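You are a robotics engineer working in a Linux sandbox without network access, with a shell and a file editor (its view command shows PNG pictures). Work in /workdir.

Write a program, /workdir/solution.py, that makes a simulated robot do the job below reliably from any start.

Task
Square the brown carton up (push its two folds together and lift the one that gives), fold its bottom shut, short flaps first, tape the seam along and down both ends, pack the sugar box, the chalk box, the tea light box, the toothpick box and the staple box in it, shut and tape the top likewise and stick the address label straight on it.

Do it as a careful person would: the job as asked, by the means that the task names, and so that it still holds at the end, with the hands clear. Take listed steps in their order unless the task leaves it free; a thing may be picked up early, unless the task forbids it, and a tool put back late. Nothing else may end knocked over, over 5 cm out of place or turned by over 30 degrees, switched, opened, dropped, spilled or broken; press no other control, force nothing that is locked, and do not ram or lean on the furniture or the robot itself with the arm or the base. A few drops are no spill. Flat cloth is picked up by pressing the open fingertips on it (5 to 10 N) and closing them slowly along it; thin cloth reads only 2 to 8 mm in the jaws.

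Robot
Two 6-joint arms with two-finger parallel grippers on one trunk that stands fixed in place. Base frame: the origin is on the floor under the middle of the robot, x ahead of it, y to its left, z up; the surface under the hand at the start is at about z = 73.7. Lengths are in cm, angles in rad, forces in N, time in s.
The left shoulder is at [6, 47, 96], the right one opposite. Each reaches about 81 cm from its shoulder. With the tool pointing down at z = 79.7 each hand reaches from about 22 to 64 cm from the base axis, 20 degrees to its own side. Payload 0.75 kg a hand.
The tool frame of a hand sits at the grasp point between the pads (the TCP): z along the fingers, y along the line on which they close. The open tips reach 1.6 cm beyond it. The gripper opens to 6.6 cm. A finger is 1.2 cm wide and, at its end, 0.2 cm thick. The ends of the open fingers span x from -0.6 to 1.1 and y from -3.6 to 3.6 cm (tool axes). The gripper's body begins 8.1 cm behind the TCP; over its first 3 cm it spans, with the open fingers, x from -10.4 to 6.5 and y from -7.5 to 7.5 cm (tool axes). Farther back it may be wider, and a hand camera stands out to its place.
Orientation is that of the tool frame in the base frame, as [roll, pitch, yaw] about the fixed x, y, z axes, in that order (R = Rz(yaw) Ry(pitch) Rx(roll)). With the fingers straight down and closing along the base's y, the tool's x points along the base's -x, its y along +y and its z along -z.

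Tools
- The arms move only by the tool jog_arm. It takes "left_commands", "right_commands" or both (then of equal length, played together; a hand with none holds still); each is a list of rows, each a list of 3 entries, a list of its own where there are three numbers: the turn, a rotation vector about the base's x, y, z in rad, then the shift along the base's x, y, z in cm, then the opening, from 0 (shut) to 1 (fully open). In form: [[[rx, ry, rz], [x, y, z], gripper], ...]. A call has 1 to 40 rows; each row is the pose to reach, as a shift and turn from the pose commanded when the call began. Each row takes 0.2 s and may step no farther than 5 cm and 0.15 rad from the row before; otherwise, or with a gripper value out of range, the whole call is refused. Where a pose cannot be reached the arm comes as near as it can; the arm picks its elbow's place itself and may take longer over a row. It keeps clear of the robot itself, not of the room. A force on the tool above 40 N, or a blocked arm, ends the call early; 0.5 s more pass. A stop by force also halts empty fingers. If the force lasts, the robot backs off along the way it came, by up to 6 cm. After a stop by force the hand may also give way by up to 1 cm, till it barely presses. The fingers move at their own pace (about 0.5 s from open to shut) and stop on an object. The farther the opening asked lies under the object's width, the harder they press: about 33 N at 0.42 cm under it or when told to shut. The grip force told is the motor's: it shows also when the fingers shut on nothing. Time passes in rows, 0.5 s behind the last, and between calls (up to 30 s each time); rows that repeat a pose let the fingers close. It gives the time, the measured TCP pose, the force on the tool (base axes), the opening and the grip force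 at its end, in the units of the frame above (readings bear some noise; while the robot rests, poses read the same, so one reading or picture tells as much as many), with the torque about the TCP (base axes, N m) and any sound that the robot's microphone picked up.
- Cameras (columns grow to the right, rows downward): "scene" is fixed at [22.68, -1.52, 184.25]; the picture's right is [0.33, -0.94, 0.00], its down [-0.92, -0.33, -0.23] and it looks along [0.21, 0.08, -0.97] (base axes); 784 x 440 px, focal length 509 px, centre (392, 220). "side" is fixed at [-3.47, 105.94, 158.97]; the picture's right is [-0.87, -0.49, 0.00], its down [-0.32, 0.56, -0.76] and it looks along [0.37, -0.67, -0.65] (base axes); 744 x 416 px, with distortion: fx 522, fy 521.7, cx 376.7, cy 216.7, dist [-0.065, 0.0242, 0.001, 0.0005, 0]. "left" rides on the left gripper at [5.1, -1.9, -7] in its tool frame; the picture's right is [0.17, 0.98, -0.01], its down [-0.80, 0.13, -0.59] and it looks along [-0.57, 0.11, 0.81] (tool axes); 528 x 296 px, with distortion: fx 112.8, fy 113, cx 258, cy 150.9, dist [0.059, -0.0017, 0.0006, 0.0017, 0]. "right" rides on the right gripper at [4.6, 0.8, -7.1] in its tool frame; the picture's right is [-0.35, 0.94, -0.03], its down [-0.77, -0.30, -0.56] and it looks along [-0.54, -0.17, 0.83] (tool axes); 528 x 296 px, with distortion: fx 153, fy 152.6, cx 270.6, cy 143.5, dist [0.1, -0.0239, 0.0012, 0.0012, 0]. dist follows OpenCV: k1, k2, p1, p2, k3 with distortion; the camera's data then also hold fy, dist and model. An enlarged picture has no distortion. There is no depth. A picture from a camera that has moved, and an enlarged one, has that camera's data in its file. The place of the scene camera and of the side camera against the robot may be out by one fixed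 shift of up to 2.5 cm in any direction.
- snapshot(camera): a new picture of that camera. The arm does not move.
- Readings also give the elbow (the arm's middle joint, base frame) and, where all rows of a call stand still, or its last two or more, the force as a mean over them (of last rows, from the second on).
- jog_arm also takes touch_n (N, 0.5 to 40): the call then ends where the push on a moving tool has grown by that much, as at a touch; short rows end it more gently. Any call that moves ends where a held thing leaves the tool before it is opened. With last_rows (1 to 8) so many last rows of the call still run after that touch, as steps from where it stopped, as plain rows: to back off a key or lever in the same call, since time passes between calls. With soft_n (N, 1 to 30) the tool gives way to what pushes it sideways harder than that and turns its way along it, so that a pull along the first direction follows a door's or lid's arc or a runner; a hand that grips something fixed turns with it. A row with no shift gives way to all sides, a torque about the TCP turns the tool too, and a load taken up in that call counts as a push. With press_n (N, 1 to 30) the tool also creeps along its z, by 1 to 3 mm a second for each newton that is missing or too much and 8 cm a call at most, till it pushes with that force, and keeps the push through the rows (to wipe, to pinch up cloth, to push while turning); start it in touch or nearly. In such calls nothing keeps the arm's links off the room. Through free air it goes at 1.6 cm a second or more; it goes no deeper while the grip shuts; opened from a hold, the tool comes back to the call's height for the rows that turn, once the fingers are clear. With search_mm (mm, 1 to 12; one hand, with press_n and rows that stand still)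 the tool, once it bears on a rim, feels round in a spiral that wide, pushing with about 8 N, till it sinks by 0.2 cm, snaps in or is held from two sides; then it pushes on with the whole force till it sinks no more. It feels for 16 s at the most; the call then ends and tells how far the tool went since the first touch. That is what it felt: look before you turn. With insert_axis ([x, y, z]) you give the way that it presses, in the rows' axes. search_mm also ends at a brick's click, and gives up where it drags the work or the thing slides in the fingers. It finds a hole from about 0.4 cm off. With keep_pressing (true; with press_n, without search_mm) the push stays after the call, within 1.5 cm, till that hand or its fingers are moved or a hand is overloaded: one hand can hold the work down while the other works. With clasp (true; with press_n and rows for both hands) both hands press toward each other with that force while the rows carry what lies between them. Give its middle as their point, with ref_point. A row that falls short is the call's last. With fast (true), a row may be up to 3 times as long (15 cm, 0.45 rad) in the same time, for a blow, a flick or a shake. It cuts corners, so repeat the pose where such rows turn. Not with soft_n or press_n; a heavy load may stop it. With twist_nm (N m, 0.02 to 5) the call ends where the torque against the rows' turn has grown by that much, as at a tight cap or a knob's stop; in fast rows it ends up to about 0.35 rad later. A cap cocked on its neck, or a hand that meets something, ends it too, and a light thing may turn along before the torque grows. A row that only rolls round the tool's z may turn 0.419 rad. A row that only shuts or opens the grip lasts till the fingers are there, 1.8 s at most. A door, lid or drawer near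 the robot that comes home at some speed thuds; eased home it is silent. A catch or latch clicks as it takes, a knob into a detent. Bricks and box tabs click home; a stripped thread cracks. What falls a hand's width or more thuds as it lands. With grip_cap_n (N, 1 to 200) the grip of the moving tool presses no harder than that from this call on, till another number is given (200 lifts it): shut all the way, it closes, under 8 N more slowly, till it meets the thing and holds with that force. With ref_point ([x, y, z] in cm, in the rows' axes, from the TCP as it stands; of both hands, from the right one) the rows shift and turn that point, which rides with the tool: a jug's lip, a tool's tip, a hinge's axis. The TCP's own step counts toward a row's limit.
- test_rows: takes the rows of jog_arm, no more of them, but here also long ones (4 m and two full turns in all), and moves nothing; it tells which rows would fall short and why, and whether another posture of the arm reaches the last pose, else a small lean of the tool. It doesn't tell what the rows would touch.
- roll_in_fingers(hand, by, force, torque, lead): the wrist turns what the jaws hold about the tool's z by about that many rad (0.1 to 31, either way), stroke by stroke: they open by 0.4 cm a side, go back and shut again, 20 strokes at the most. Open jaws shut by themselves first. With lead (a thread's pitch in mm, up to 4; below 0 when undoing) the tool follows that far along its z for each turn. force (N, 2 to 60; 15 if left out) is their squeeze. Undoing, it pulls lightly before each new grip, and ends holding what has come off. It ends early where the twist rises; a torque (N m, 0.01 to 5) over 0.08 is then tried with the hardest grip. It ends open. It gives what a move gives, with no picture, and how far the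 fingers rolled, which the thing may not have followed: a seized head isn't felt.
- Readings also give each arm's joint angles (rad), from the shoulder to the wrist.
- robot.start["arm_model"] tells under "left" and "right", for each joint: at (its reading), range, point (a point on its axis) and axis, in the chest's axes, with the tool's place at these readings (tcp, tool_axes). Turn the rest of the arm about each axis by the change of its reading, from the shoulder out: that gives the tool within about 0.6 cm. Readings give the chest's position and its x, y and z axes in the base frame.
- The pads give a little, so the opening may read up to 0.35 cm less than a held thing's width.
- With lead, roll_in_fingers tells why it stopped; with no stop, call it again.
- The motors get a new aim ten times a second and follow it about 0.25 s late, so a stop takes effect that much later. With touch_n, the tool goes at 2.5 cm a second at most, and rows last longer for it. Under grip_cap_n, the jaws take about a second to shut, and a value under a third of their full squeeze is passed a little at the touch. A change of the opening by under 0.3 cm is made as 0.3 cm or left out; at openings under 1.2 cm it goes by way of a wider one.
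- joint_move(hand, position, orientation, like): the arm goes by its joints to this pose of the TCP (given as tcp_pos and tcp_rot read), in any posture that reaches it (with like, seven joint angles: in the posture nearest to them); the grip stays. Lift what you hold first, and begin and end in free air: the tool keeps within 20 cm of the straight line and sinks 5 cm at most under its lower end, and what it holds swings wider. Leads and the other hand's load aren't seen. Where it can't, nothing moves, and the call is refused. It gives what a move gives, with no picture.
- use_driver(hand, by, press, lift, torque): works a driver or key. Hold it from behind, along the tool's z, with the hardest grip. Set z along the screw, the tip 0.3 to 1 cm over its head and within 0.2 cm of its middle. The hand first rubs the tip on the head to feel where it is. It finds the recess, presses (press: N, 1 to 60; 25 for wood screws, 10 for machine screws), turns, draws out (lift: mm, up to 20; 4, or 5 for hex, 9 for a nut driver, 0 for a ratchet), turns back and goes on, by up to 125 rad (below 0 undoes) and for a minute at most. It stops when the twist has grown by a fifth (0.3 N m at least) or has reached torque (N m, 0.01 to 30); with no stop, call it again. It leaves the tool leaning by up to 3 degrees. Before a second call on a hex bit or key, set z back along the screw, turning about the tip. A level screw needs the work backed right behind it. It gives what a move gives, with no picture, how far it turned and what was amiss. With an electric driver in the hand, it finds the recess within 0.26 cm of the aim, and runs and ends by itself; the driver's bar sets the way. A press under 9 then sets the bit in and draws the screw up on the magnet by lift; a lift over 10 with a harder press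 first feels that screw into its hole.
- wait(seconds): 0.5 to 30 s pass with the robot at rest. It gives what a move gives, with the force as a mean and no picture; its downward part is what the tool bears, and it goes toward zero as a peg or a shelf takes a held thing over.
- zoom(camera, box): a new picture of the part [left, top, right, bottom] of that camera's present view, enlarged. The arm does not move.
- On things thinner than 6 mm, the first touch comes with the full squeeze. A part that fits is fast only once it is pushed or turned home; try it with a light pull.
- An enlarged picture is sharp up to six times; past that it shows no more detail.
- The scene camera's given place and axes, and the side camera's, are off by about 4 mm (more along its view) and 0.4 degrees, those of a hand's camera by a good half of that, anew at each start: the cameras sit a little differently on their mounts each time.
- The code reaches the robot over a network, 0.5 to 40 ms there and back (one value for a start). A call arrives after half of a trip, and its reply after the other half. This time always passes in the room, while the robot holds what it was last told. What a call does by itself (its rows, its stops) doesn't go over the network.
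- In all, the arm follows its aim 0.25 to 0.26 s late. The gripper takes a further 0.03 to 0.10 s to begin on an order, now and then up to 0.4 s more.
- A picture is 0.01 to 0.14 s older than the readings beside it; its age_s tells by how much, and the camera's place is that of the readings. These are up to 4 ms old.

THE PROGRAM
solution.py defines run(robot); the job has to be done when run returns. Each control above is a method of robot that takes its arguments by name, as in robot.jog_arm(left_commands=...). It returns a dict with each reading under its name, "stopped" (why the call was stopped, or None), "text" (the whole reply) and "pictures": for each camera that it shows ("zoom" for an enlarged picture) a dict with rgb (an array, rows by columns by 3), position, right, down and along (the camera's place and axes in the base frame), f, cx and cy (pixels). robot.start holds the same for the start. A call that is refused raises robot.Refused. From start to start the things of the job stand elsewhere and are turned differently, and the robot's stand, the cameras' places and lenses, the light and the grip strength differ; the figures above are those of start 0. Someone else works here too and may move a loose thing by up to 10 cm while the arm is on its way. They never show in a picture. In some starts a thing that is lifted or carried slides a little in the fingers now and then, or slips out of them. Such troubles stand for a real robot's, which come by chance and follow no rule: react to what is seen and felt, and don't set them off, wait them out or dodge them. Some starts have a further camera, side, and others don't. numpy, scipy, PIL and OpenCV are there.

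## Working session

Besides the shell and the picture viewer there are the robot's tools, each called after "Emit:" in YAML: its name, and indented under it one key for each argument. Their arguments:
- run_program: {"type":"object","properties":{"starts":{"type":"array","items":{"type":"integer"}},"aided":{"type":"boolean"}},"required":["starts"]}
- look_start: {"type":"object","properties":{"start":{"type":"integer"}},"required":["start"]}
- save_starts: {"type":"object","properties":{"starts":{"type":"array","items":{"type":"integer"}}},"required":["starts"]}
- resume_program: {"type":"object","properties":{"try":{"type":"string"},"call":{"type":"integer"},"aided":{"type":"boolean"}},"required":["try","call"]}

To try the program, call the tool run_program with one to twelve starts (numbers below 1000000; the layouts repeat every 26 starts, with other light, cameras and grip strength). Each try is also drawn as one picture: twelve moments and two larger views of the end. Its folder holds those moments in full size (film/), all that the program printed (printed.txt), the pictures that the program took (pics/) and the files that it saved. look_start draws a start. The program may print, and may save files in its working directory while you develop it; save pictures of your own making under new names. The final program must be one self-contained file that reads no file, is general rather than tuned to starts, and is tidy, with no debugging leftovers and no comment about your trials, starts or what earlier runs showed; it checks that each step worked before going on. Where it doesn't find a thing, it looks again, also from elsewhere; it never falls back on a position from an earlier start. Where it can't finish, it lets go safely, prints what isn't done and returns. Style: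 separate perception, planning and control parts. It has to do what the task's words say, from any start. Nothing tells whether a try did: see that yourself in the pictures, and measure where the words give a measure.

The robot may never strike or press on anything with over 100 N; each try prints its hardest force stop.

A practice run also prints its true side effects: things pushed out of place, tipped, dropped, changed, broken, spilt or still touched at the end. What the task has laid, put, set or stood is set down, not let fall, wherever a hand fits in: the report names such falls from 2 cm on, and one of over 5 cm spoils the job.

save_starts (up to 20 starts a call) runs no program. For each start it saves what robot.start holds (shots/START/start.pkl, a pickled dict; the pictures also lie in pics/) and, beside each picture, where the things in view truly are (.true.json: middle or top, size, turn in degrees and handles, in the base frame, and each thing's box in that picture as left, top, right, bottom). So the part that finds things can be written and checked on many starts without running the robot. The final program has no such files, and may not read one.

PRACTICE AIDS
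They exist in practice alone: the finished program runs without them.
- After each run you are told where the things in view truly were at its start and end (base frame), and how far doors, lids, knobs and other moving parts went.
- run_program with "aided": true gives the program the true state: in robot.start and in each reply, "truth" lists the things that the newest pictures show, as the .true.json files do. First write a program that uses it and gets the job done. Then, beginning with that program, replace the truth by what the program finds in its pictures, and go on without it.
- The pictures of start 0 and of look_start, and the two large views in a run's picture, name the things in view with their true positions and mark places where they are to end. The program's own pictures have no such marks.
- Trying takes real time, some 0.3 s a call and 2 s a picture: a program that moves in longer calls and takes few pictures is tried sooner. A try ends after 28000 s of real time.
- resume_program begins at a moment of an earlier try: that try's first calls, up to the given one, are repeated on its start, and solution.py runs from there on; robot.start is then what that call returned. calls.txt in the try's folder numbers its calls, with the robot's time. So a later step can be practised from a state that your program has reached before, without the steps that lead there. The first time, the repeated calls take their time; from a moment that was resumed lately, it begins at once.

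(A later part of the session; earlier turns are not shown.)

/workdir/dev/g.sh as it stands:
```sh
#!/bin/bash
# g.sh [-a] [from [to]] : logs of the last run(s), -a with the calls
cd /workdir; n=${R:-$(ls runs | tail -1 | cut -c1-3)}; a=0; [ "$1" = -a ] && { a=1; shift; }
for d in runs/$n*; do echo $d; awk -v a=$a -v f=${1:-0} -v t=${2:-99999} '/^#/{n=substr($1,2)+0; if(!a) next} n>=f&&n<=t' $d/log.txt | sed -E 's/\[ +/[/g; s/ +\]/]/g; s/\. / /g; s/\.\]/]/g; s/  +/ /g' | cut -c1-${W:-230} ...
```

View /workdir/runs/117_start2/film.png

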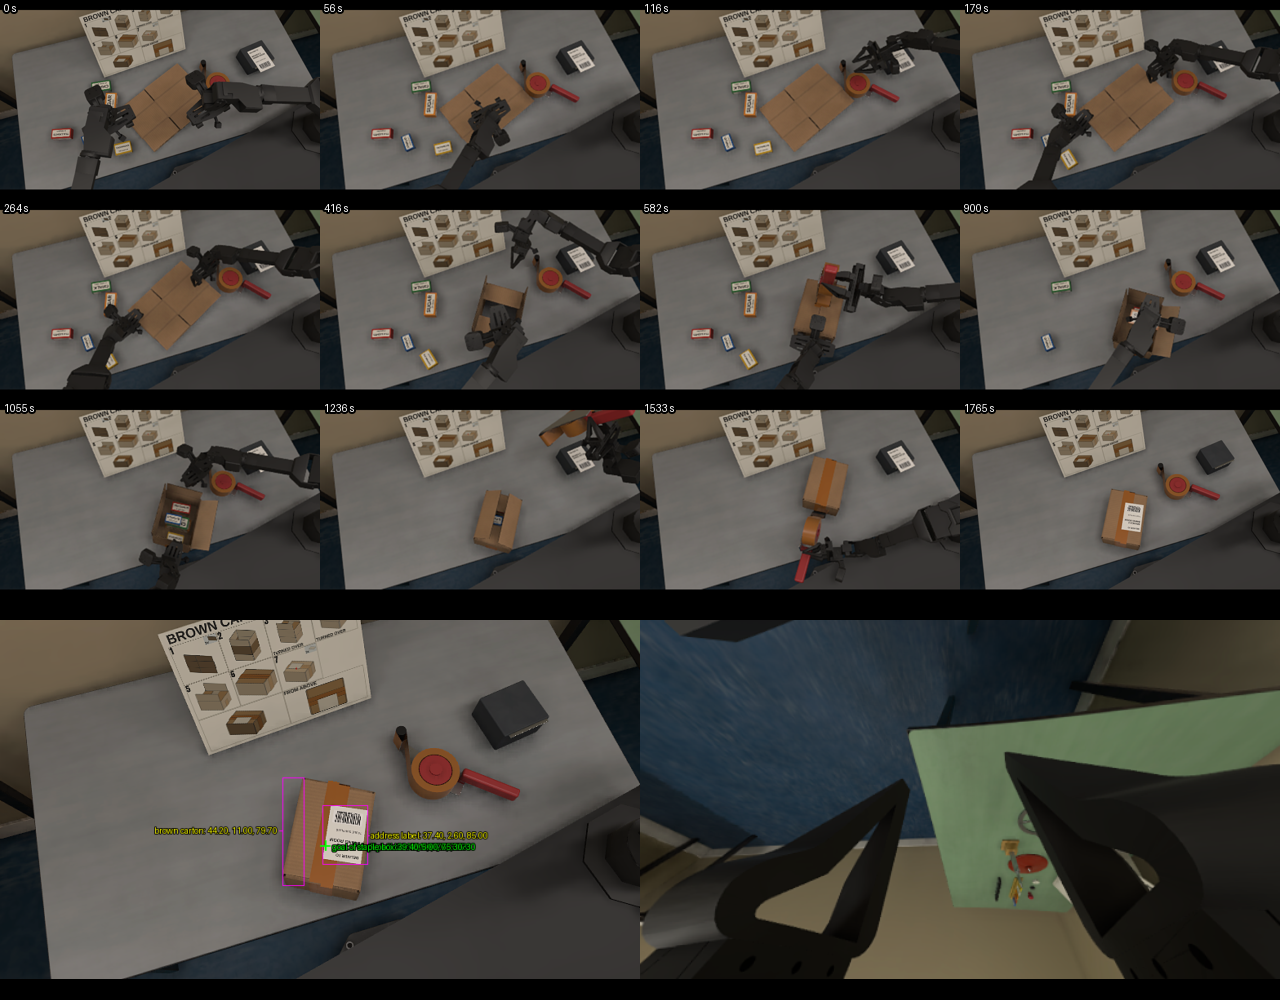

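```bash
cd /workdir && cat dev/c.sh; dev/c.sh 117_start3 466 471; echo; dev/c.sh 117_start3 628 636; echo; dev/c.sh 117_start0 380 384; echo;  dev/c.sh 117_start0 444 449; echo; dev/c.sh 117_start21 413 417; ls runs/117_start3 runs/117_start3/film; cat exp/spy.py
```

```text
#!/bin/bash
# c.sh run from to : calls, short
R=$1 W=${W:-260} /workdir/dev/g.sh -a $2 $3 | tail -n +2 | sed -E 's/( (bb|fb|lb|rb)(90|89|91))//g; s/ lw(8[6-9]|9[0-4])//; s/approached as far as the arm can: //; s/; the commanded pose is now the measured pose//; s/ \(1 is at the shoulder\)//; s/([ [])-?0\.?([] ])/\10\2/g; s/([ [-])0\./\1./g'
#466 r [35.5 -32.7 76.6] e [-.3 -.2 0] F [-2 -1 2] o 4.8 | bt50 ft53 C[41.3 4.8 79.1] -43 90
#467 r [35.9 -32.6 74.9] e [-.2 -.1 .1] F [-3 -1 1] o 4.8 | bt50 ft53 C[41.3 4.8 79.1] -43 90
#468 r [36.1 -32.5 74.9] e [0 -.1 0] F [-1 -1 2] o 2.2 | bt50 ft53 C[41.3 4.8 79.1] -43 90
#469 r [36.7 -32.2 90.6] e [.2 .1 -10.6] F [1 1 1] o .0 | bt50 ft53 lt89 C[41.3 4.8 79.1] -43 90
 !469 stopped in row 11 (right hand): the held thing left the tool; the commanded pose is now th
#470 | bt50 ft53 lt89 C[41.3 4.8 79.1] -43 90
Trying again: stopped in row 11 (right hand): the held thing left the tool.
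#471 l [10 76 106] e [0 0 0] F [0 0 0] o 1.5 r [36.4 -32.4 90.4] e [0 -.1 0] F [1 -1 -1] o .0 | bt50 ft53 lt89 C[41.3 4.8 79.1] -43 90

#630 r [33.4 -46.6 82.7] e [.1 .1 0] F [1 0 2] o 4.8 | L[38.9 1.5 84.4] 54 t0 C[45.8 9.9 79.1] 51
#632 r [34.5 -46.3 76.7] e [-.1 0 0] F [-3 0 1] o 4.8 | L[38.9 1.5 84.4] 54 t0 C[45.8 9.9 79.1] 51
#633 r [34.8 -46.2 74.9] e [-.1 0 .1] F [-2 0 2] o 4.8 | L[38.9 1.5 84.4] 54 t0 C[45.8 9.9 79.1] 51
#634 r [35 -46.1 74.9] e [0 .1 0] F [-2 0 1] o 2.2 | L[38.9 1.5 84.4] 54 t0 C[45.8 9.9 79.1] 51
#635 r [35.6 -45.8 95.3] e [.2 .1 -5.8] F [-2 0 -1] o .0 | L[38.9 1.5 84.4] 54 t0 C[45.8 9.9 79.1] 51
 !635 stopped in row 14 (right hand): the held thing left the tool; the commanded pose is now th heard: thud
#636 | L[38.9 1.5 84.4] 54 t0 C[45.8 9.9 79.1] 51
FAIL [('steps', 2363), ('return_gun', 2192), ('lift_gun', 1836), ('go', 1346), ('move', 1322), ('play', 1336), ('call', 1234)] <run_path>.Halt: stopped in row 14 (right hand): the held thing left the tool

#380 l [43.1 49 74.9] e [0 -.2 0] F [1 0 2] o 6.6 | C[41.4 6.2 79] -44 90
#381 l [43 49 74.8] e [0 -.1 -.1] F [1 0 3] o 4.9 | C[41.4 6.2 79] -44 90
#382 l [43.1 49 79.4] e [.1 -.1 -.1] F [0 0 0] o 2.9 | C[41.4 6.2 79] -44 90
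 !382 stopped in row 3 (left hand): the held thing left the tool; the commanded pose is now the 
#383 | C[41.4 6.2 79] -44 90
Trying again: stopped in row 3 (left hand): the held thing left the tool.
#384 l [42.9 49 79.4] e [0 -0 0] F [3 1 -2] o .0 r [10.1 -76 106] e [.1 0 0] F [-1 1 0] o .0 | C[41.4 6.2 79] -44 90

#444 l [34.8 49.4 74] e [-.1 0 0] F [1 -1 3] o 6.6 | C[41.4 6.2 79] -44 90
#445 l [34.8 49.4 73.9] e [-.1 .1 -.1] F [0 0 3] o 3.9 | C[41.4 6.2 79] -44 90
#446 l [34.8 49.3 78.4] e [0 -0 -.1] F [0 -1 -5] o 3.9 | C[41.4 6.2 79] -44 90
#447 l [45.1 45.8 88.1] e [10.1 44.5 -7.8] F [1 1 0] o .0 | C[41.4 6.2 79] -44 90
 !447 stopped in row 6 (left hand): the held thing left the tool; the commanded pose is now the 
#448 | C[41.4 6.2 79] -44 90
Trying again: stopped in row 6 (left hand): the held thing left the tool.
#449 l [44.8 45.7 88] e [-.1 0 -0] F [-1 1 -3] o .0 r [10.1 -76 106] e [.1 0 0] F [0 0 0] o 2.0 | C[41.4 6.2 79] -44 90

#413 l [53.3 33 75.4] e [.1 .2 0] F [1 -1 2] o 6.6 | C[42.3 4.3 79.1] -46 90
#414 l [53.2 33 75.3] e [0 .1 -.1] F [0 0 1] o 4.9 | C[42.3 4.3 79.1] -46 90
#415 l [53.2 32.9 79.8] e [.1 0 -.1] F [-1 0 -4] o 4.9 | C[42.3 4.3 79.1] -46 90
#416 l [51.8 26.2 92.5] e [16.9 27 -3.8] F [0 0 0] o 2.1 | bt-57 C[42.3 4.3 79.1] -46 90
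 !416 stopped in row 7 (left hand): the held thing left the tool; the commanded pose is now the heard: thud
#417 | bt-57 C[42.3 4.3 79.1] -46 90
Trying again: stopped in row 7 (left hand): the held thing left the tool.
runs/117_start3:
calls.txt
ck_116.pkl
ck_175.pkl
ck_263.pkl
ck_406.pkl
ck_456.pkl
ck_570.pkl
ck_621.pkl
ck_65.pkl
film
film.png
log.txt
p0007.pkl
p0010.pkl
p0013.pkl
p0016.pkl
p0019.pkl
p0022.pkl
p0025.pkl
p0028.pkl
p0031.pkl
p0034.pkl
p0038.pkl
p0041.pkl
p0044.pkl
p0047.pkl
p0050.pkl
p0053.pkl
p0056.pkl
p0059.pkl
p0061.pkl
p0065.pkl
p0067.pkl
p0081.pkl
p0083.pkl
p0116.pkl
p0128.pkl
p0139.pkl
p0150.pkl
p0175.pkl
p0176.pkl
p0180.pkl
p0184.pkl
p0197.pkl
p0198.pkl
p0206.pkl
p0222.pkl
p0242.pkl
p0254.pkl
p0265.pkl
p0278.pkl
p0290.pkl
p0303.pkl
p0307.pkl
p0308.pkl
p0311.pkl
p0332.pkl
p0333.pkl
p0336.pkl
p0356.pkl
p0357.pkl
p0359.pkl
p0372.pkl
p0373.pkl
p0376.pkl
p0391.pkl
p0392.pkl
p0397.pkl
p0407.pkl
p0420.pkl
p0431.pkl
p0456.pkl
p0457.pkl
p0461.pkl
p0465.pkl
p0477.pkl
p0481.pkl
p0484.pkl
p0497.pkl
p0498.pkl
p0506.pkl
p0522.pkl
p0539.pkl
p0551.pkl
p0560.pkl
p0570.pkl
p0574.pkl
p0585.pkl
p0586.pkl
p0620.pkl
p0621.pkl
p0625.pkl
p0629.pkl
p0631.pkl
pics
printed.txt
solution.py
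v0116_carton.png
v0128_carton.png
v0139_carton.png
v0150_carton.png
v0175_carton.png
v0176_carton.png
v0197_carton.png
v0198_gun.png
v0206_gun.png
v0222_carton.png
v0242_gun.png
v0254_carton.png
v0265_carton.png
v0278_carton.png
v0290_carton.png
v0303_carton.png
v0308_carton.png
v0333_carton.png
v0357_carton.png
v0373_carton.png
v0392_carton.png
v0407_carton.png
v0420_carton.png
v0431_carton.png
v0456_carton.png
v0457_carton.png
v0477_carton.png
v0497_carton.png
v0498_gun.png
v0506_gun.png
v0522_carton.png
v0539_gun.png
v0551_carton.png
v0560_carton.png
v0570_carton.png
v0585_carton.png
v0620_carton.png

runs/117_start3/film:
00_0s.png
01_51s.png
02_99s.png
03_172s.png
04_249s.png
05_343s.png
06_497s.png
07_690s.png
08_896s.png
09_1117s.png
10_1310s.png
11_1475s.png

import pickle, os, glob, traceback, sys, time
from PIL import Image
np.set_printoptions(precision=1, suppress=True, linewidth=160)
LOG=open('log.txt','a'); FAKE=os.getcwd()=='/tmp/dry'
def log(*a): print(*(('%.1f'%x if isinstance(x,float) else x) for x in a),file=LOG,flush=True)
class Spy:
    def __init__(s,robot):
        s.r,s.start,s.Refused,s.n,s.truth,s.k=robot,robot.start,robot.Refused,0,{},0; s.note(robot.start); s.job=None
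    def note(s,r):
        s.fresh={t['name']:t for t in r.get('truth',[])}; last=s.__dict__.setdefault('last',{}); A=s.job.arms if s.__dict__.get('job') else None
        for n in (*BOXES,'red tape gun','brown carton','label feeder'):
            if n in s.fresh and A and 'left_tcp_pos' in r:
                p=np.array(s.fresh[n]['centre']); d=min(np.linalg.norm(p-r[h+'_tcp_pos']) for h in HANDS); far=d>(5 if n in BOXES else 20)
                rel=apply(inv(pose(r['left_tcp_pos'],Rotation.from_euler('xyz',r['left_tcp_rot']).as_matrix())),p); held=n in BOXES and d<4 and r['left_finger_force']>5 and r['left_opening']>2
                if n in last:
                    q,f,rl,hl=last[n]
                    if far and f and np.linalg.norm(p-q)>1.5 and (n not in BOXES or n in s.job.work.boxes) and not any(x.name=='set_box_aside' and 'blend' in (x.line or '') for x in traceback.extract_stack()): log('MOVED#%d'%s.n,n,q,p)
                    if held and hl and np.linalg.norm(rel-rl)>.5: log('SLID#%d'%s.n,n,rel-rl)
                last[n]=(p,far,rel,held)
        s.truth.update(s.fresh)
    def __getattr__(s,name):
        def call(**k):
            r=getattr(s.r,name)(**k); s.n+=1; s.note(r)
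            if name in('jog_arm','joint_move','wait') and s.job:
                A=s.job.arms; A.reading=r; o=['#%d'%s.n]
                for h in HANDS:
                    if h+'_commands' in k: o+=[h[0],A.tip(h),'e',A.tip(h)-apply(A.aim[h],TIP),'F',np.round(r[h+'_force']).astype(int),'o',r[h+'_opening']]
                log(*o,*(['R',s.job.roller()] if s.__dict__.get('gunlog') and 'right_commands' in k else []),s.state())
                ex=[l for l in r['text'].split('\n') if not l.startswith(('clock','left_','right_','chest','left joints','right joints','stops so far','stopped in'))]
                if ex or r['stopped']: log('  !%d'%s.n,(r['stopped'] or '')[:90],*ex,*([np.round(A.joints(h)-A.zero[h],2).tolist() for h in HANDS] if 'out of' in r['text'] else []))
            return r
        return call
    def state(s):
        c=s.fresh.get('brown carton')
        a={''.join(w[0] for w in n.split()[2:4]):t['now'] for n,t in s.fresh.items() if 'now' in t}
        t=s.fresh.get('address label')
        if t and c and t['centre'][2]>c['centre'][2]+4 and np.linalg.norm(np.subtract(t['centre'],c['centre']))<20: return '| L%s %d t%d C%s %d'%(np.array(t['centre']),t['yaw'],t['tilt'],np.array(c['centre']),c['yaw']+90)
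        return '| '+' '.join('%s%.0f'%kv for kv in sorted(a.items()) if abs(kv[1])>1.5 and kv[0] not in('bw','rw'))+(' C%s %d %d'%(np.array(c['centre']),c['yaw'],c['tilt']) if c else '')
def keep(v,name,solids=()):
    SPY.k+=1; im=np.ascontiguousarray((255*(v.rgb/255)**.75).astype('u1'))
    for s in solids: cv2.polylines(im,[cv2.convexHull(np.round(v.project(s)*16).astype(np.int32))],True,(0,255,0),1,cv2.LINE_AA,4)
    Image.fromarray(im).save('v%04d_%s.png'%(SPY.n,name))
_View=View.__init__
def _v(s,picture,correction=pose(),grey=None):
    _View(s,picture,correction,grey)
    if SPY.job is not None:
        SPY.view=s; pickle.dump((picture,correction.copy(),grey,dict(SPY.truth),dict(SPY.fresh),{k:v for k,v in SPY.job.arms.reading.items() if k!='pictures'},SPY.job.arms.solids(),both(SPY.job.arms.pose)),open('p%04d.pkl'%SPY.n,'wb'))
View.__init__=_v
_fc=fit_carton
def fit_carton(view,guess,shape,spread=()):
    r=_fc(view,guess,shape,spread); keep(view,'carton',moved(r[0],shape(*r[1])) if r else moved(guess,shape(*[0]*len(spread))))
    if r:
        c=SPY.fresh.get('brown carton'); D=inv(guess)@r[0]; e=''
        if c and SPY.job.carton is not None: E=inv(r[0])@place(*c['centre'],c['yaw']+90); e='err %.1f %.1f %.0f'%(E[0,3]-7.7*np.sign(E[0,3]),E[1,3],wrap(heading(E[:3,0]),180))
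        if apart(guess,r[0])>1.5 or c and SPY.job.carton is not None and abs(r[0][2,3]-SPY.job.work.table)>3 and np.hypot(abs(E[0,3])-7.7,E[1,3])>.8: log('  fit#%d'%SPY.n,D[:2,3],'%.0f'%heading(D[:3,0]),np.round(r[1]).astype(int),e,SPY.state().split(' C')[0])
    else: log('  fit#%d None'%SPY.n,SPY.state())
    return r
def side(name,p,size=45):
    if 'side' not in SPY.cams: return
    C=SPY.cams['side']; d=np.asarray(p)-C['position']; z=d@C['along']; u,v=C['cx']+C['f']*d@C['right']/z,C['cy']+C['f']*d@C['down']/z; h=C['f']*size/z/2
    im=SPY.zoom(camera='side',box=[int(max(0,u-h)),int(max(0,v-h)),int(min(744,u+h)),int(min(416,v+h))])['pictures']['zoom']['rgb']; m=(im.shape[1]-520)//2
    Image.fromarray((255*(im[:,m:m+520]/255)**.7).astype('u1')).save('v%04d_%s.png'%(SPY.n,name))
def ck(name):
    j=SPY.job; strip=lambda o:{k:v for k,v in o.__dict__.items() if k not in('robot','arms','sight','r','job','start','Refused','view','overview','work')}
    a=strip(j.arms); a['reading']={k:v for k,v in a['reading'].items() if k!='pictures'}
    pickle.dump((strip(j),a,strip(j.sight),strip(SPY),j.work.__dict__),open('ck_%d.pkl'%SPY.n,'wb')); log('CK',name,SPY.n,'t=%d'%j.arms.reading['clock'])
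def begin(robot,at=None):
    global SPY
    SPY=Spy(robot)
    if at is None:
        SPY.cams={k:{a:b for a,b in v.items() if a!='rgb'} for k,v in robot.start['pictures'].items()}; SPY.t0=dict(SPY.truth); SPY.job=Job(SPY); return SPY.job
    j,a,s=Job.__new__(Job),Arms.__new__(Arms),Sight.__new__(Sight)
    j.work=Workplace()
    for o,d in zip((j,a,s,SPY,j.work),pickle.load(open(glob.glob('/workdir/runs/%s*/ck_%d.pkl'%at)[0],'rb'))): o.__dict__.update(d)
    j.robot=a.robot=s.robot=SPY; s.arms=a; j.overview=None; j.arms,j.sight,SPY.job=a,s,j; return j
def run(robot):
    try: main(robot)
    except Exception: log('FAIL',[(f.name,f.lineno) for f in traceback.extract_tb(sys.exc_info()[2])][2:9],traceback.format_exc().strip().split("\n")[-1])
def handpic(h,name,box=None):
    im=SPY.zoom(camera=h,box=box or SPY.job.sight.frames[h])['pictures']['zoom']['rgb']; Image.fromarray((255*(im/255)**.7).astype('u1')).save('v%04d_%s.png'%(SPY.n,name))
def true_gun():
    t=SPY.fresh.get('red tape gun'); j=SPY.job
    if t is None or 'handles' not in t: return None
    R0=(j.arms.pose('right')@inv(j.gun_hold))[:3,:3]
    def res(x):
        R=Rotation.from_rotvec(x[:3]).as_matrix()@R0; p=x[3:]; h=np.hypot(R[0,0],R[1,0])
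        return np.r_[p-t['handles'][0],p+R@[9.35,1.75,0]-t['centre'],wrap(heading(R[:,0])-t['yaw'])*0.1*h*(h>0.4),0.1*(np.degrees(np.arccos(R[2,2]))-t['tilt']),0.7*(np.abs(R[2])@[30.7,12.5,5.8]-np.diff(t['foot_top_z'])),x[:3]*0.05]
    x=optimize.least_squares(res,np.r_[0,0,0,t['handles'][0]]).x
    return pose(x[3:],Rotation.from_rotvec(x[:3]).as_matrix()@R0)
def holdtext(H): return '%s rel%.0f tw%.0f ca%.0f'%(H[:3,3],np.degrees(np.arctan2(-H[2,2],H[0,2])),np.degrees(H[0,1]),np.degrees(H[2,1]))
def gunlog():
    G=true_gun(); j=SPY.job; c=SPY.fresh.get('brown carton')
    if G is None: return 'no gun'
    K=j.carton
    if c: K=min((place(*c['centre'],c['yaw']+90)@pose(7.7*X)@place(0,0,0,a) for a in(0,180)),key=lambda T:abs(wrap(heading(T[:3,0])-45))) if j.foot>7 else K
    Q=inv(K)@G
    return 'G%s R%s ln%.0f'%(holdtext(inv(G)@j.arms.pose('right')),apply(Q,ROLLER),np.degrees(np.arctan2(-Q[1,0],-Q[2,0])))
_fh=fit_held_gun
def fit_held_gun(view,tool,hold):
    r=_fh(view,tool,hold); keep(view,'gun',moved(tool@inv(hold if r is None else r),[GUN_HANDLE,GUN_ROLL,GUN_ROLLER])); G=true_gun()
    if r is None or G is not None and (np.linalg.norm(apply(G,ROLLER)-apply(tool@inv(r),ROLLER))>1.1 or apart(r,TAPING_HOLD)>1.3): log('  held#%d'%SPY.n,None if r is None else holdtext(r).split(' tw')[0],gunlog().split(' R')[0])
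    return r
def lab(name,size=30):
    j=SPY.job; side(name,j.arms.tip('right'),size); t=SPY.fresh.get('address label')
    if t is None: j.sight.look(j.work.carton); t=SPY.fresh.get('address label')
    if t: log(name,'#%d'%SPY.n,'tool',apply(inv(j.arms.pose('right')),t['centre']),'C',apply(inv(j.carton),t['centre']),'yaw %.0f tilt %d'%(wrap(t['yaw']-heading(j.carton[:3,0])),t['tilt']),t['foot_top_z'],t['size'],'o',j.arms.opening('right'))
    else: log(name,'unseen')

_pf=Job.push_folds
def _pf2(s,st,steps):
    w=_pf(s,st,steps)
    if steps[-1][0]<50: log('w',w)
    return w
Job.push_folds=_pf2

def print(*a,file=None,**k):
    import builtins
    builtins.print(*a,file=LOG,flush=True)
_st,_ro=Job.stick,Job.roll
def _ro2(s,*a,**k):
    r=_ro(s,*a,**k); SPY.__dict__.setdefault('rips',[]).append(('-r' if k.get('speed')!=2.5 else '_R')[r]); return r
def _st2(s,*a):
    SPY.rips=[]
    try: return _st(s,*a)
    finally: log(''.join(SPY.rips))
Job.stick,Job.roll=_st2,_ro2

_sc=Job.see_carton
def _sc2(s,f):
    r=_sc(s,f); who=traceback.extract_stack()[-2].name
    if who.startswith('fold'): log(np.round(r).astype(int),' '.join(x for x in SPY.state().split(' C')[0].split()[1:] if x[1]=='bt'[s.foot<7]))
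    return r
Job.see_carton=_sc2

def legs():
    j=SPY.job; j.see_carton(SHUT); K=j.carton; ims=[]
    for h in HANDS:
        s=SIDE[h]; c=apply(K,[0,s*10.9,0]); j.arms.gap[h]=FULL_OPENING
        Ts=[pose(c-9*R[:,2],R@rot(Y,22)) for R in (tool_axes(K[:3,:3]@rot(Z,a)@[0,-s*cos(e),-sin(e)],b*Z) for e in(40,52) for a in(0,20,-20,40,-40) for b in(1,-1))]
        T=next((T for T in Ts if handy(h,T) and clearance([T],6.6,j.work.solids())>1.5),None)
        if T is None: continue
        j.travel(**{h:[T]}); j.arms.call('wait',seconds=.5); v=j.sight.from_hand(h); j.park()
        P=np.array([[x,s*10.9,z] for z in np.arange(7,-7,-.08) for x in np.arange(-5,5,.08)]); uv=v.project(apply(K,P)).reshape(175,125,2).astype('f4')
        im=cv2.remap((255*(v.rgb/255)**.6).astype('u1'),uv[...,0],uv[...,1],1); im[np.round(np.arange(1.75,13)/.08).astype(int),:6]=255; ims.append(im)
    Image.fromarray(np.hstack(ims)).save('v%04d_legs.png'%SPY.n)
```

```bash
cd /workdir && cat src/32_plan_tape.py src/31_plan_pack.py
```

```text
GUN_GRIP, GUN_GAP, GUN_WEIGHT, GUN_BALANCE = np.array([4.3, 0.0, -0.4]), 4.8, 3.0, np.array([12.0, 1.0, 0.0])
TAPING_HOLD = pose([5.2, 0, 0], tool_axes([cos(100), 0, -sin(100)], -X))
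ON_WALL, ON_LID = HALF_LENGTH + BOARD + ROLLER_RADIUS, LID + ROLLER_RADIUS


def gun_grip(angle, yaw=0, aside=0.0):
    """The tool's pose in the gun's frame, with the fingers at an angle to the way from the handle to the roller."""
    return pose(GUN_GRIP + 0.15 * aside * Y, rot(X, -7 * aside) @ rot(Z, yaw) @ tool_axes([cos(angle), 0, -sin(angle)], -X))


def gun_lift(work, gun):
    """The right hand's path from the handle of the lying gun up to where the gun hangs free; None if it is out of reach."""
    def path(aside, angle, yaw):
        grip, hanging = gun @ gun_grip(angle, yaw, aside), raised(gun @ pose(3 * aside * Y) @ gun_grip(60, yaw), 12)
        return [grip, blend(grip, hanging, 0.5), hanging, raised(hanging, 14)]

    paths = [path(*how) for how in product((0, 1, -1, 1.8, -1.8), (80, 60), (0, 6, -6, 12, -12))]
    paths = [path for path in paths if reachable("right", path, (GUN_WEIGHT / 2, TIP)) and handy("right", path[0])]
    return max(paths, key=lambda path: min(0.9, clearance(path[:3], GUN_GAP, work.solids("gun", "table"))), default=None)


def free_to_lift(work, gun):
    """Whether the right hand has the room to take a gun that lies so."""
    path = gun_lift(work, gun)
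    return bool(path) and clearance(path, GUN_GAP, work.solids("gun", "table")) > 0.8


def aloft(bearing, pitch):
    """The right hand high over the table, pitched up from pointing down toward its bracket's bearing."""
    return pose([42, -32, 106 + pitch / 9], rot(Z, bearing) @ rot(Y, -pitch) @ DOWN)


def rolling(y, z, lean, skew=0):
    """The gun in the carton's frame, its roller over the seam and its handle leaning toward +y."""
    return at([0, y, z], rot(Y, skew) @ rot(X, -lean) @ np.column_stack([-Z, -Y, -X]), ROLLER)


def rolled(*points):
    """Poses of the gun, in fine steps, through points that each give y, z, lean and skew."""
    steps = [np.linspace(a, b, int(abs(b[2] - a[2]) / 9) + 2)[1:] for a, b in zip(points, points[1:])]
    return [rolling(*point) for point in np.vstack([points[:1], *steps])]


def first_leg(work, carton, hold, room):
    """Points up the end wall at which the tape begins, with the gun as square to it as may be; None if the hand lacks the room."""
    for lean, skew in product((-80, -66, -61), (0, 7, 14)):
        leg = [(-ON_WALL, 2.5 + up, max(-80, lean - 2.5 * up), skew) for up in (0, 1.8, 3.5)]
        guns = [carton @ pose(-back * Y) @ rolling(*point) for point in leg for back in (0, 1.8)]
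        if apply(guns[0], GUN_ROLL)[:, 2].min() > work.table + 0.7 and reachable("right", [gun @ hold for gun in guns], gun_burden(hold)) \
                and clearance([gun @ hold for gun in guns], 2.0, work.solids("carton", "table", "gun"), gun_load(hold)) > room:
            return leg
    return None


def seam_hold(carton, up):
    """The open left hand with a fingertip on each long flap, near the seam's end."""
    def held(yaw, up):
        return carton @ at([0, 7.5, LID + up], rot(Z, yaw) @ tool_axes([0, -1, -1], -Z), [-0.6, 0, 1.6])

    return held(max((-22, -26, -30, -14, -6), key=lambda yaw: min(0.06, best_margin("left", [held(yaw, z) for z in (12, 5, 0)]))), up)


def wall_push(out, up=0.0):
    """The open left hand with its fingertips at the end wall."""
    return at([0, HALF_LENGTH + BOARD + out, up + 1.5], tool_axes([0, -sin(28), -cos(28)], Z), [-0.6, 0, 1.6])


def lid_hold(carton, up, aside=5.8):
    """The shut left hand on the far long flap, leaning away from the seam and, the farther off the carton is, toward its shoulder."""
    slant = np.interp(np.linalg.norm((carton[:3, 3] - SHOULDER["left"])[:2]), [69, 75], [34, 48])
    R = rot(Y, 23 + slant / 2) @ tool_axes([0, -sin(slant), -cos(slant)], Z) @ rot(Z, 27)  # on edge: a flat fingertip cuts into the card
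    return carton @ at([aside, 1 + aside, LID + up], R, [1.1, 0, 1.6])


def gun_burden(hold):
    return GUN_WEIGHT, apply(inv(hold), GUN_BALANCE)


def gun_load(hold):
    return [apply(inv(hold), lattice(GUN_BLOCKS, 3))]


def gun_spot(work, home, room=()):
    """The free place nearest to its home where the gun can be laid and taken again."""
    points, blocks = lattice(GUN_BLOCKS, 2.5), work.solids("gun", "table")
    options = sorted(product(range(-24, 19, 2), range(-36, 7, 2), range(-60, 61, 12)), key=lambda how: np.hypot(*how[:2]) + abs(how[2]) / 8)
    for x, y, turn in options:
        spot = pose([x, y, 0]) @ home @ GUN_MIDDLE @ place(0, 0, 0, turn) @ inv(GUN_MIDDLE)
        if distance(apply(spot, points), blocks) > 0.8 and distance(apply(spot, points), work.carton + list(room)) > 1.5 \
                and work.bears(moved(spot, [GUN_ROLL, GUN_ROLLER])) and free_to_lift(work, spot) \
                and clearance(gun_lift(work, spot), GUN_GAP, work.carton) > 2.5:
            return spot
    raise Halt("there is no free place for the tape gun")


def tearing_off(tool, carton):
    """The right hand's way up from the carton's second end and back over it, on which the outstretched arm need not rise."""
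    wrist = apply(tool, -HAND_LENGTH * Z)
    path = [pose(wrist, rot(carton[:3, 1], -angle)) @ pose(-wrist) @ tool for angle in range(8, 41, 8)]
    return path + [swung("right", path[-1], -by * carton[:3, 1]) for by in (5, 10, 15)]


def last_leg(work, carton, hold, room, torque):
    """Points from over the seam's end round the edge and down the end wall; None if the hand lacks the room or the strength."""
    for skew, lean in product((4, 8, 12, 16), (96, 91, 86)):
        leg = [(11, ON_LID + 1.2, 14, 0), (13.6, 7.2, 60, skew), (ON_WALL + 1, 5, lean, skew), (ON_WALL, 5, lean, skew), (ON_WALL, 1.8, lean, skew)]
        path = [carton @ rolling(*point) @ hold for point in [(-1, ON_LID, 10, 0), *leg]]
        if clearance([raised(path[-1], -0.6)], 2.0, work.solids("carton", "gun"), gun_load(hold)) > room and reachable("right", path, gun_burden(hold), torque=torque):
            return leg
    return None


def finishing_place(work, carton, hold):
    """The nearest place to which the carton can be pushed so that the gun reaches down its second end; None if there is none."""
    body, others = lattice([block(8, 11, LID)], 3), work.solids("carton", "table", "gun")
    goals = [carton @ pose(rot(Z, curve * far / 2) @ (-far * Y), rot(Z, curve * far)) for curve in (0, -0.3, 0.3, -0.6) for far in range(2, 25)]
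    goals = [goal for goal in goals if distance(apply(goal, body), others) > 1.2 and clearance([lid_hold(goal, 0)], 0.0, others) > 1
             and reachable("left", [lid_hold(goal, 3), lid_hold(goal, -2, 2)])]
    return next((goal for torque, goal in product((10.2, 10.5, 10.8), goals) if last_leg(work, goal, hold, 1.5, torque)), None)


def starting_places(work, carton):
    """Places for the carton, the nearest first, at which the tape can be begun and from which it can be finished."""
    places = [place(x, y, carton[2, 3], yaw) for x, y, yaw in product((36.8, 38.5), (1, 3.3, 5.6, 8), (45, 40, 35, 52, 59))]
    for T in [carton] + sorted(places, key=lambda T: apart(T, carton)):
        if first_leg(work, T, TAPING_HOLD, 1.5 if T is carton else 2.5) and finishing_place(work, T, TAPING_HOLD) is not None:
            yield T


# Where each box is set in the carton (x, y, height of its underside), and how far off its middle it is held.
# The first two are then pushed to the ends and the others are stacked between them, clear of the short flaps' sweep.
PACKING = {"toothpick box": (-0.7, 2.0, -4.3, 0), "tea light box": (-0.7, -2.0, -4.3, 0), "sugar box": (-0.7, 0, -4.4, 0),
           "chalk box": (-0.4, 0, -0.8, 0), "staple box": (1.6, 0, 1.4, 1.5)}
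BOX_WEIGHT, SPLAY = 1.5, 58


def splaying(angle, up=0.0):
    """The shut right hand on the inside of the near long flap."""
    return at(apply(pose([-HALF_WIDTH, -1.5, LONG_HINGE + up], rot(Y, angle)), 5.6 * Z), tool_axes(-Z, -Y))


def steadying(up=0.0):
    """The left hand holding the far long flap from above."""
    return pose([HALF_WIDTH, 2, LONG_HINGE + up], rot(Y, 4)) @ at([BOARD / 2, 0, 5.0], tool_axes([0, -cos(70), -sin(70)], -Y))


def packed(name):
    """A box's pose in the carton as it is let go."""
    x, y, underside, _ = PACKING[name]
    return place(x, y, underside + BOXES[name][0][2] / 2, 180)


def way_in(tool):
    """The left hand's path from over the open flaps down to a pose in the carton."""
    x, R = tool[0, 3], tool[:3, :3]
    return [pose([x - 0.7, 1.5, 18.5], rot(X, -14) @ R), pose([x - 0.7, 0, 7.5], R), raised(tool, 2), tool]


def shoving(side):
    """The left hand's path down beside a box in the carton's middle and, with the fingers opened there, toward that end."""
    return [at([-0.7, side * y, z], tool_axes(-Z, -X)) for y, z in ((1.8, 0.8), (-1.9, 0.8), (-1.9, -2.9), (0, -2.9), (1.5, -2.9), (0, -2))]
```

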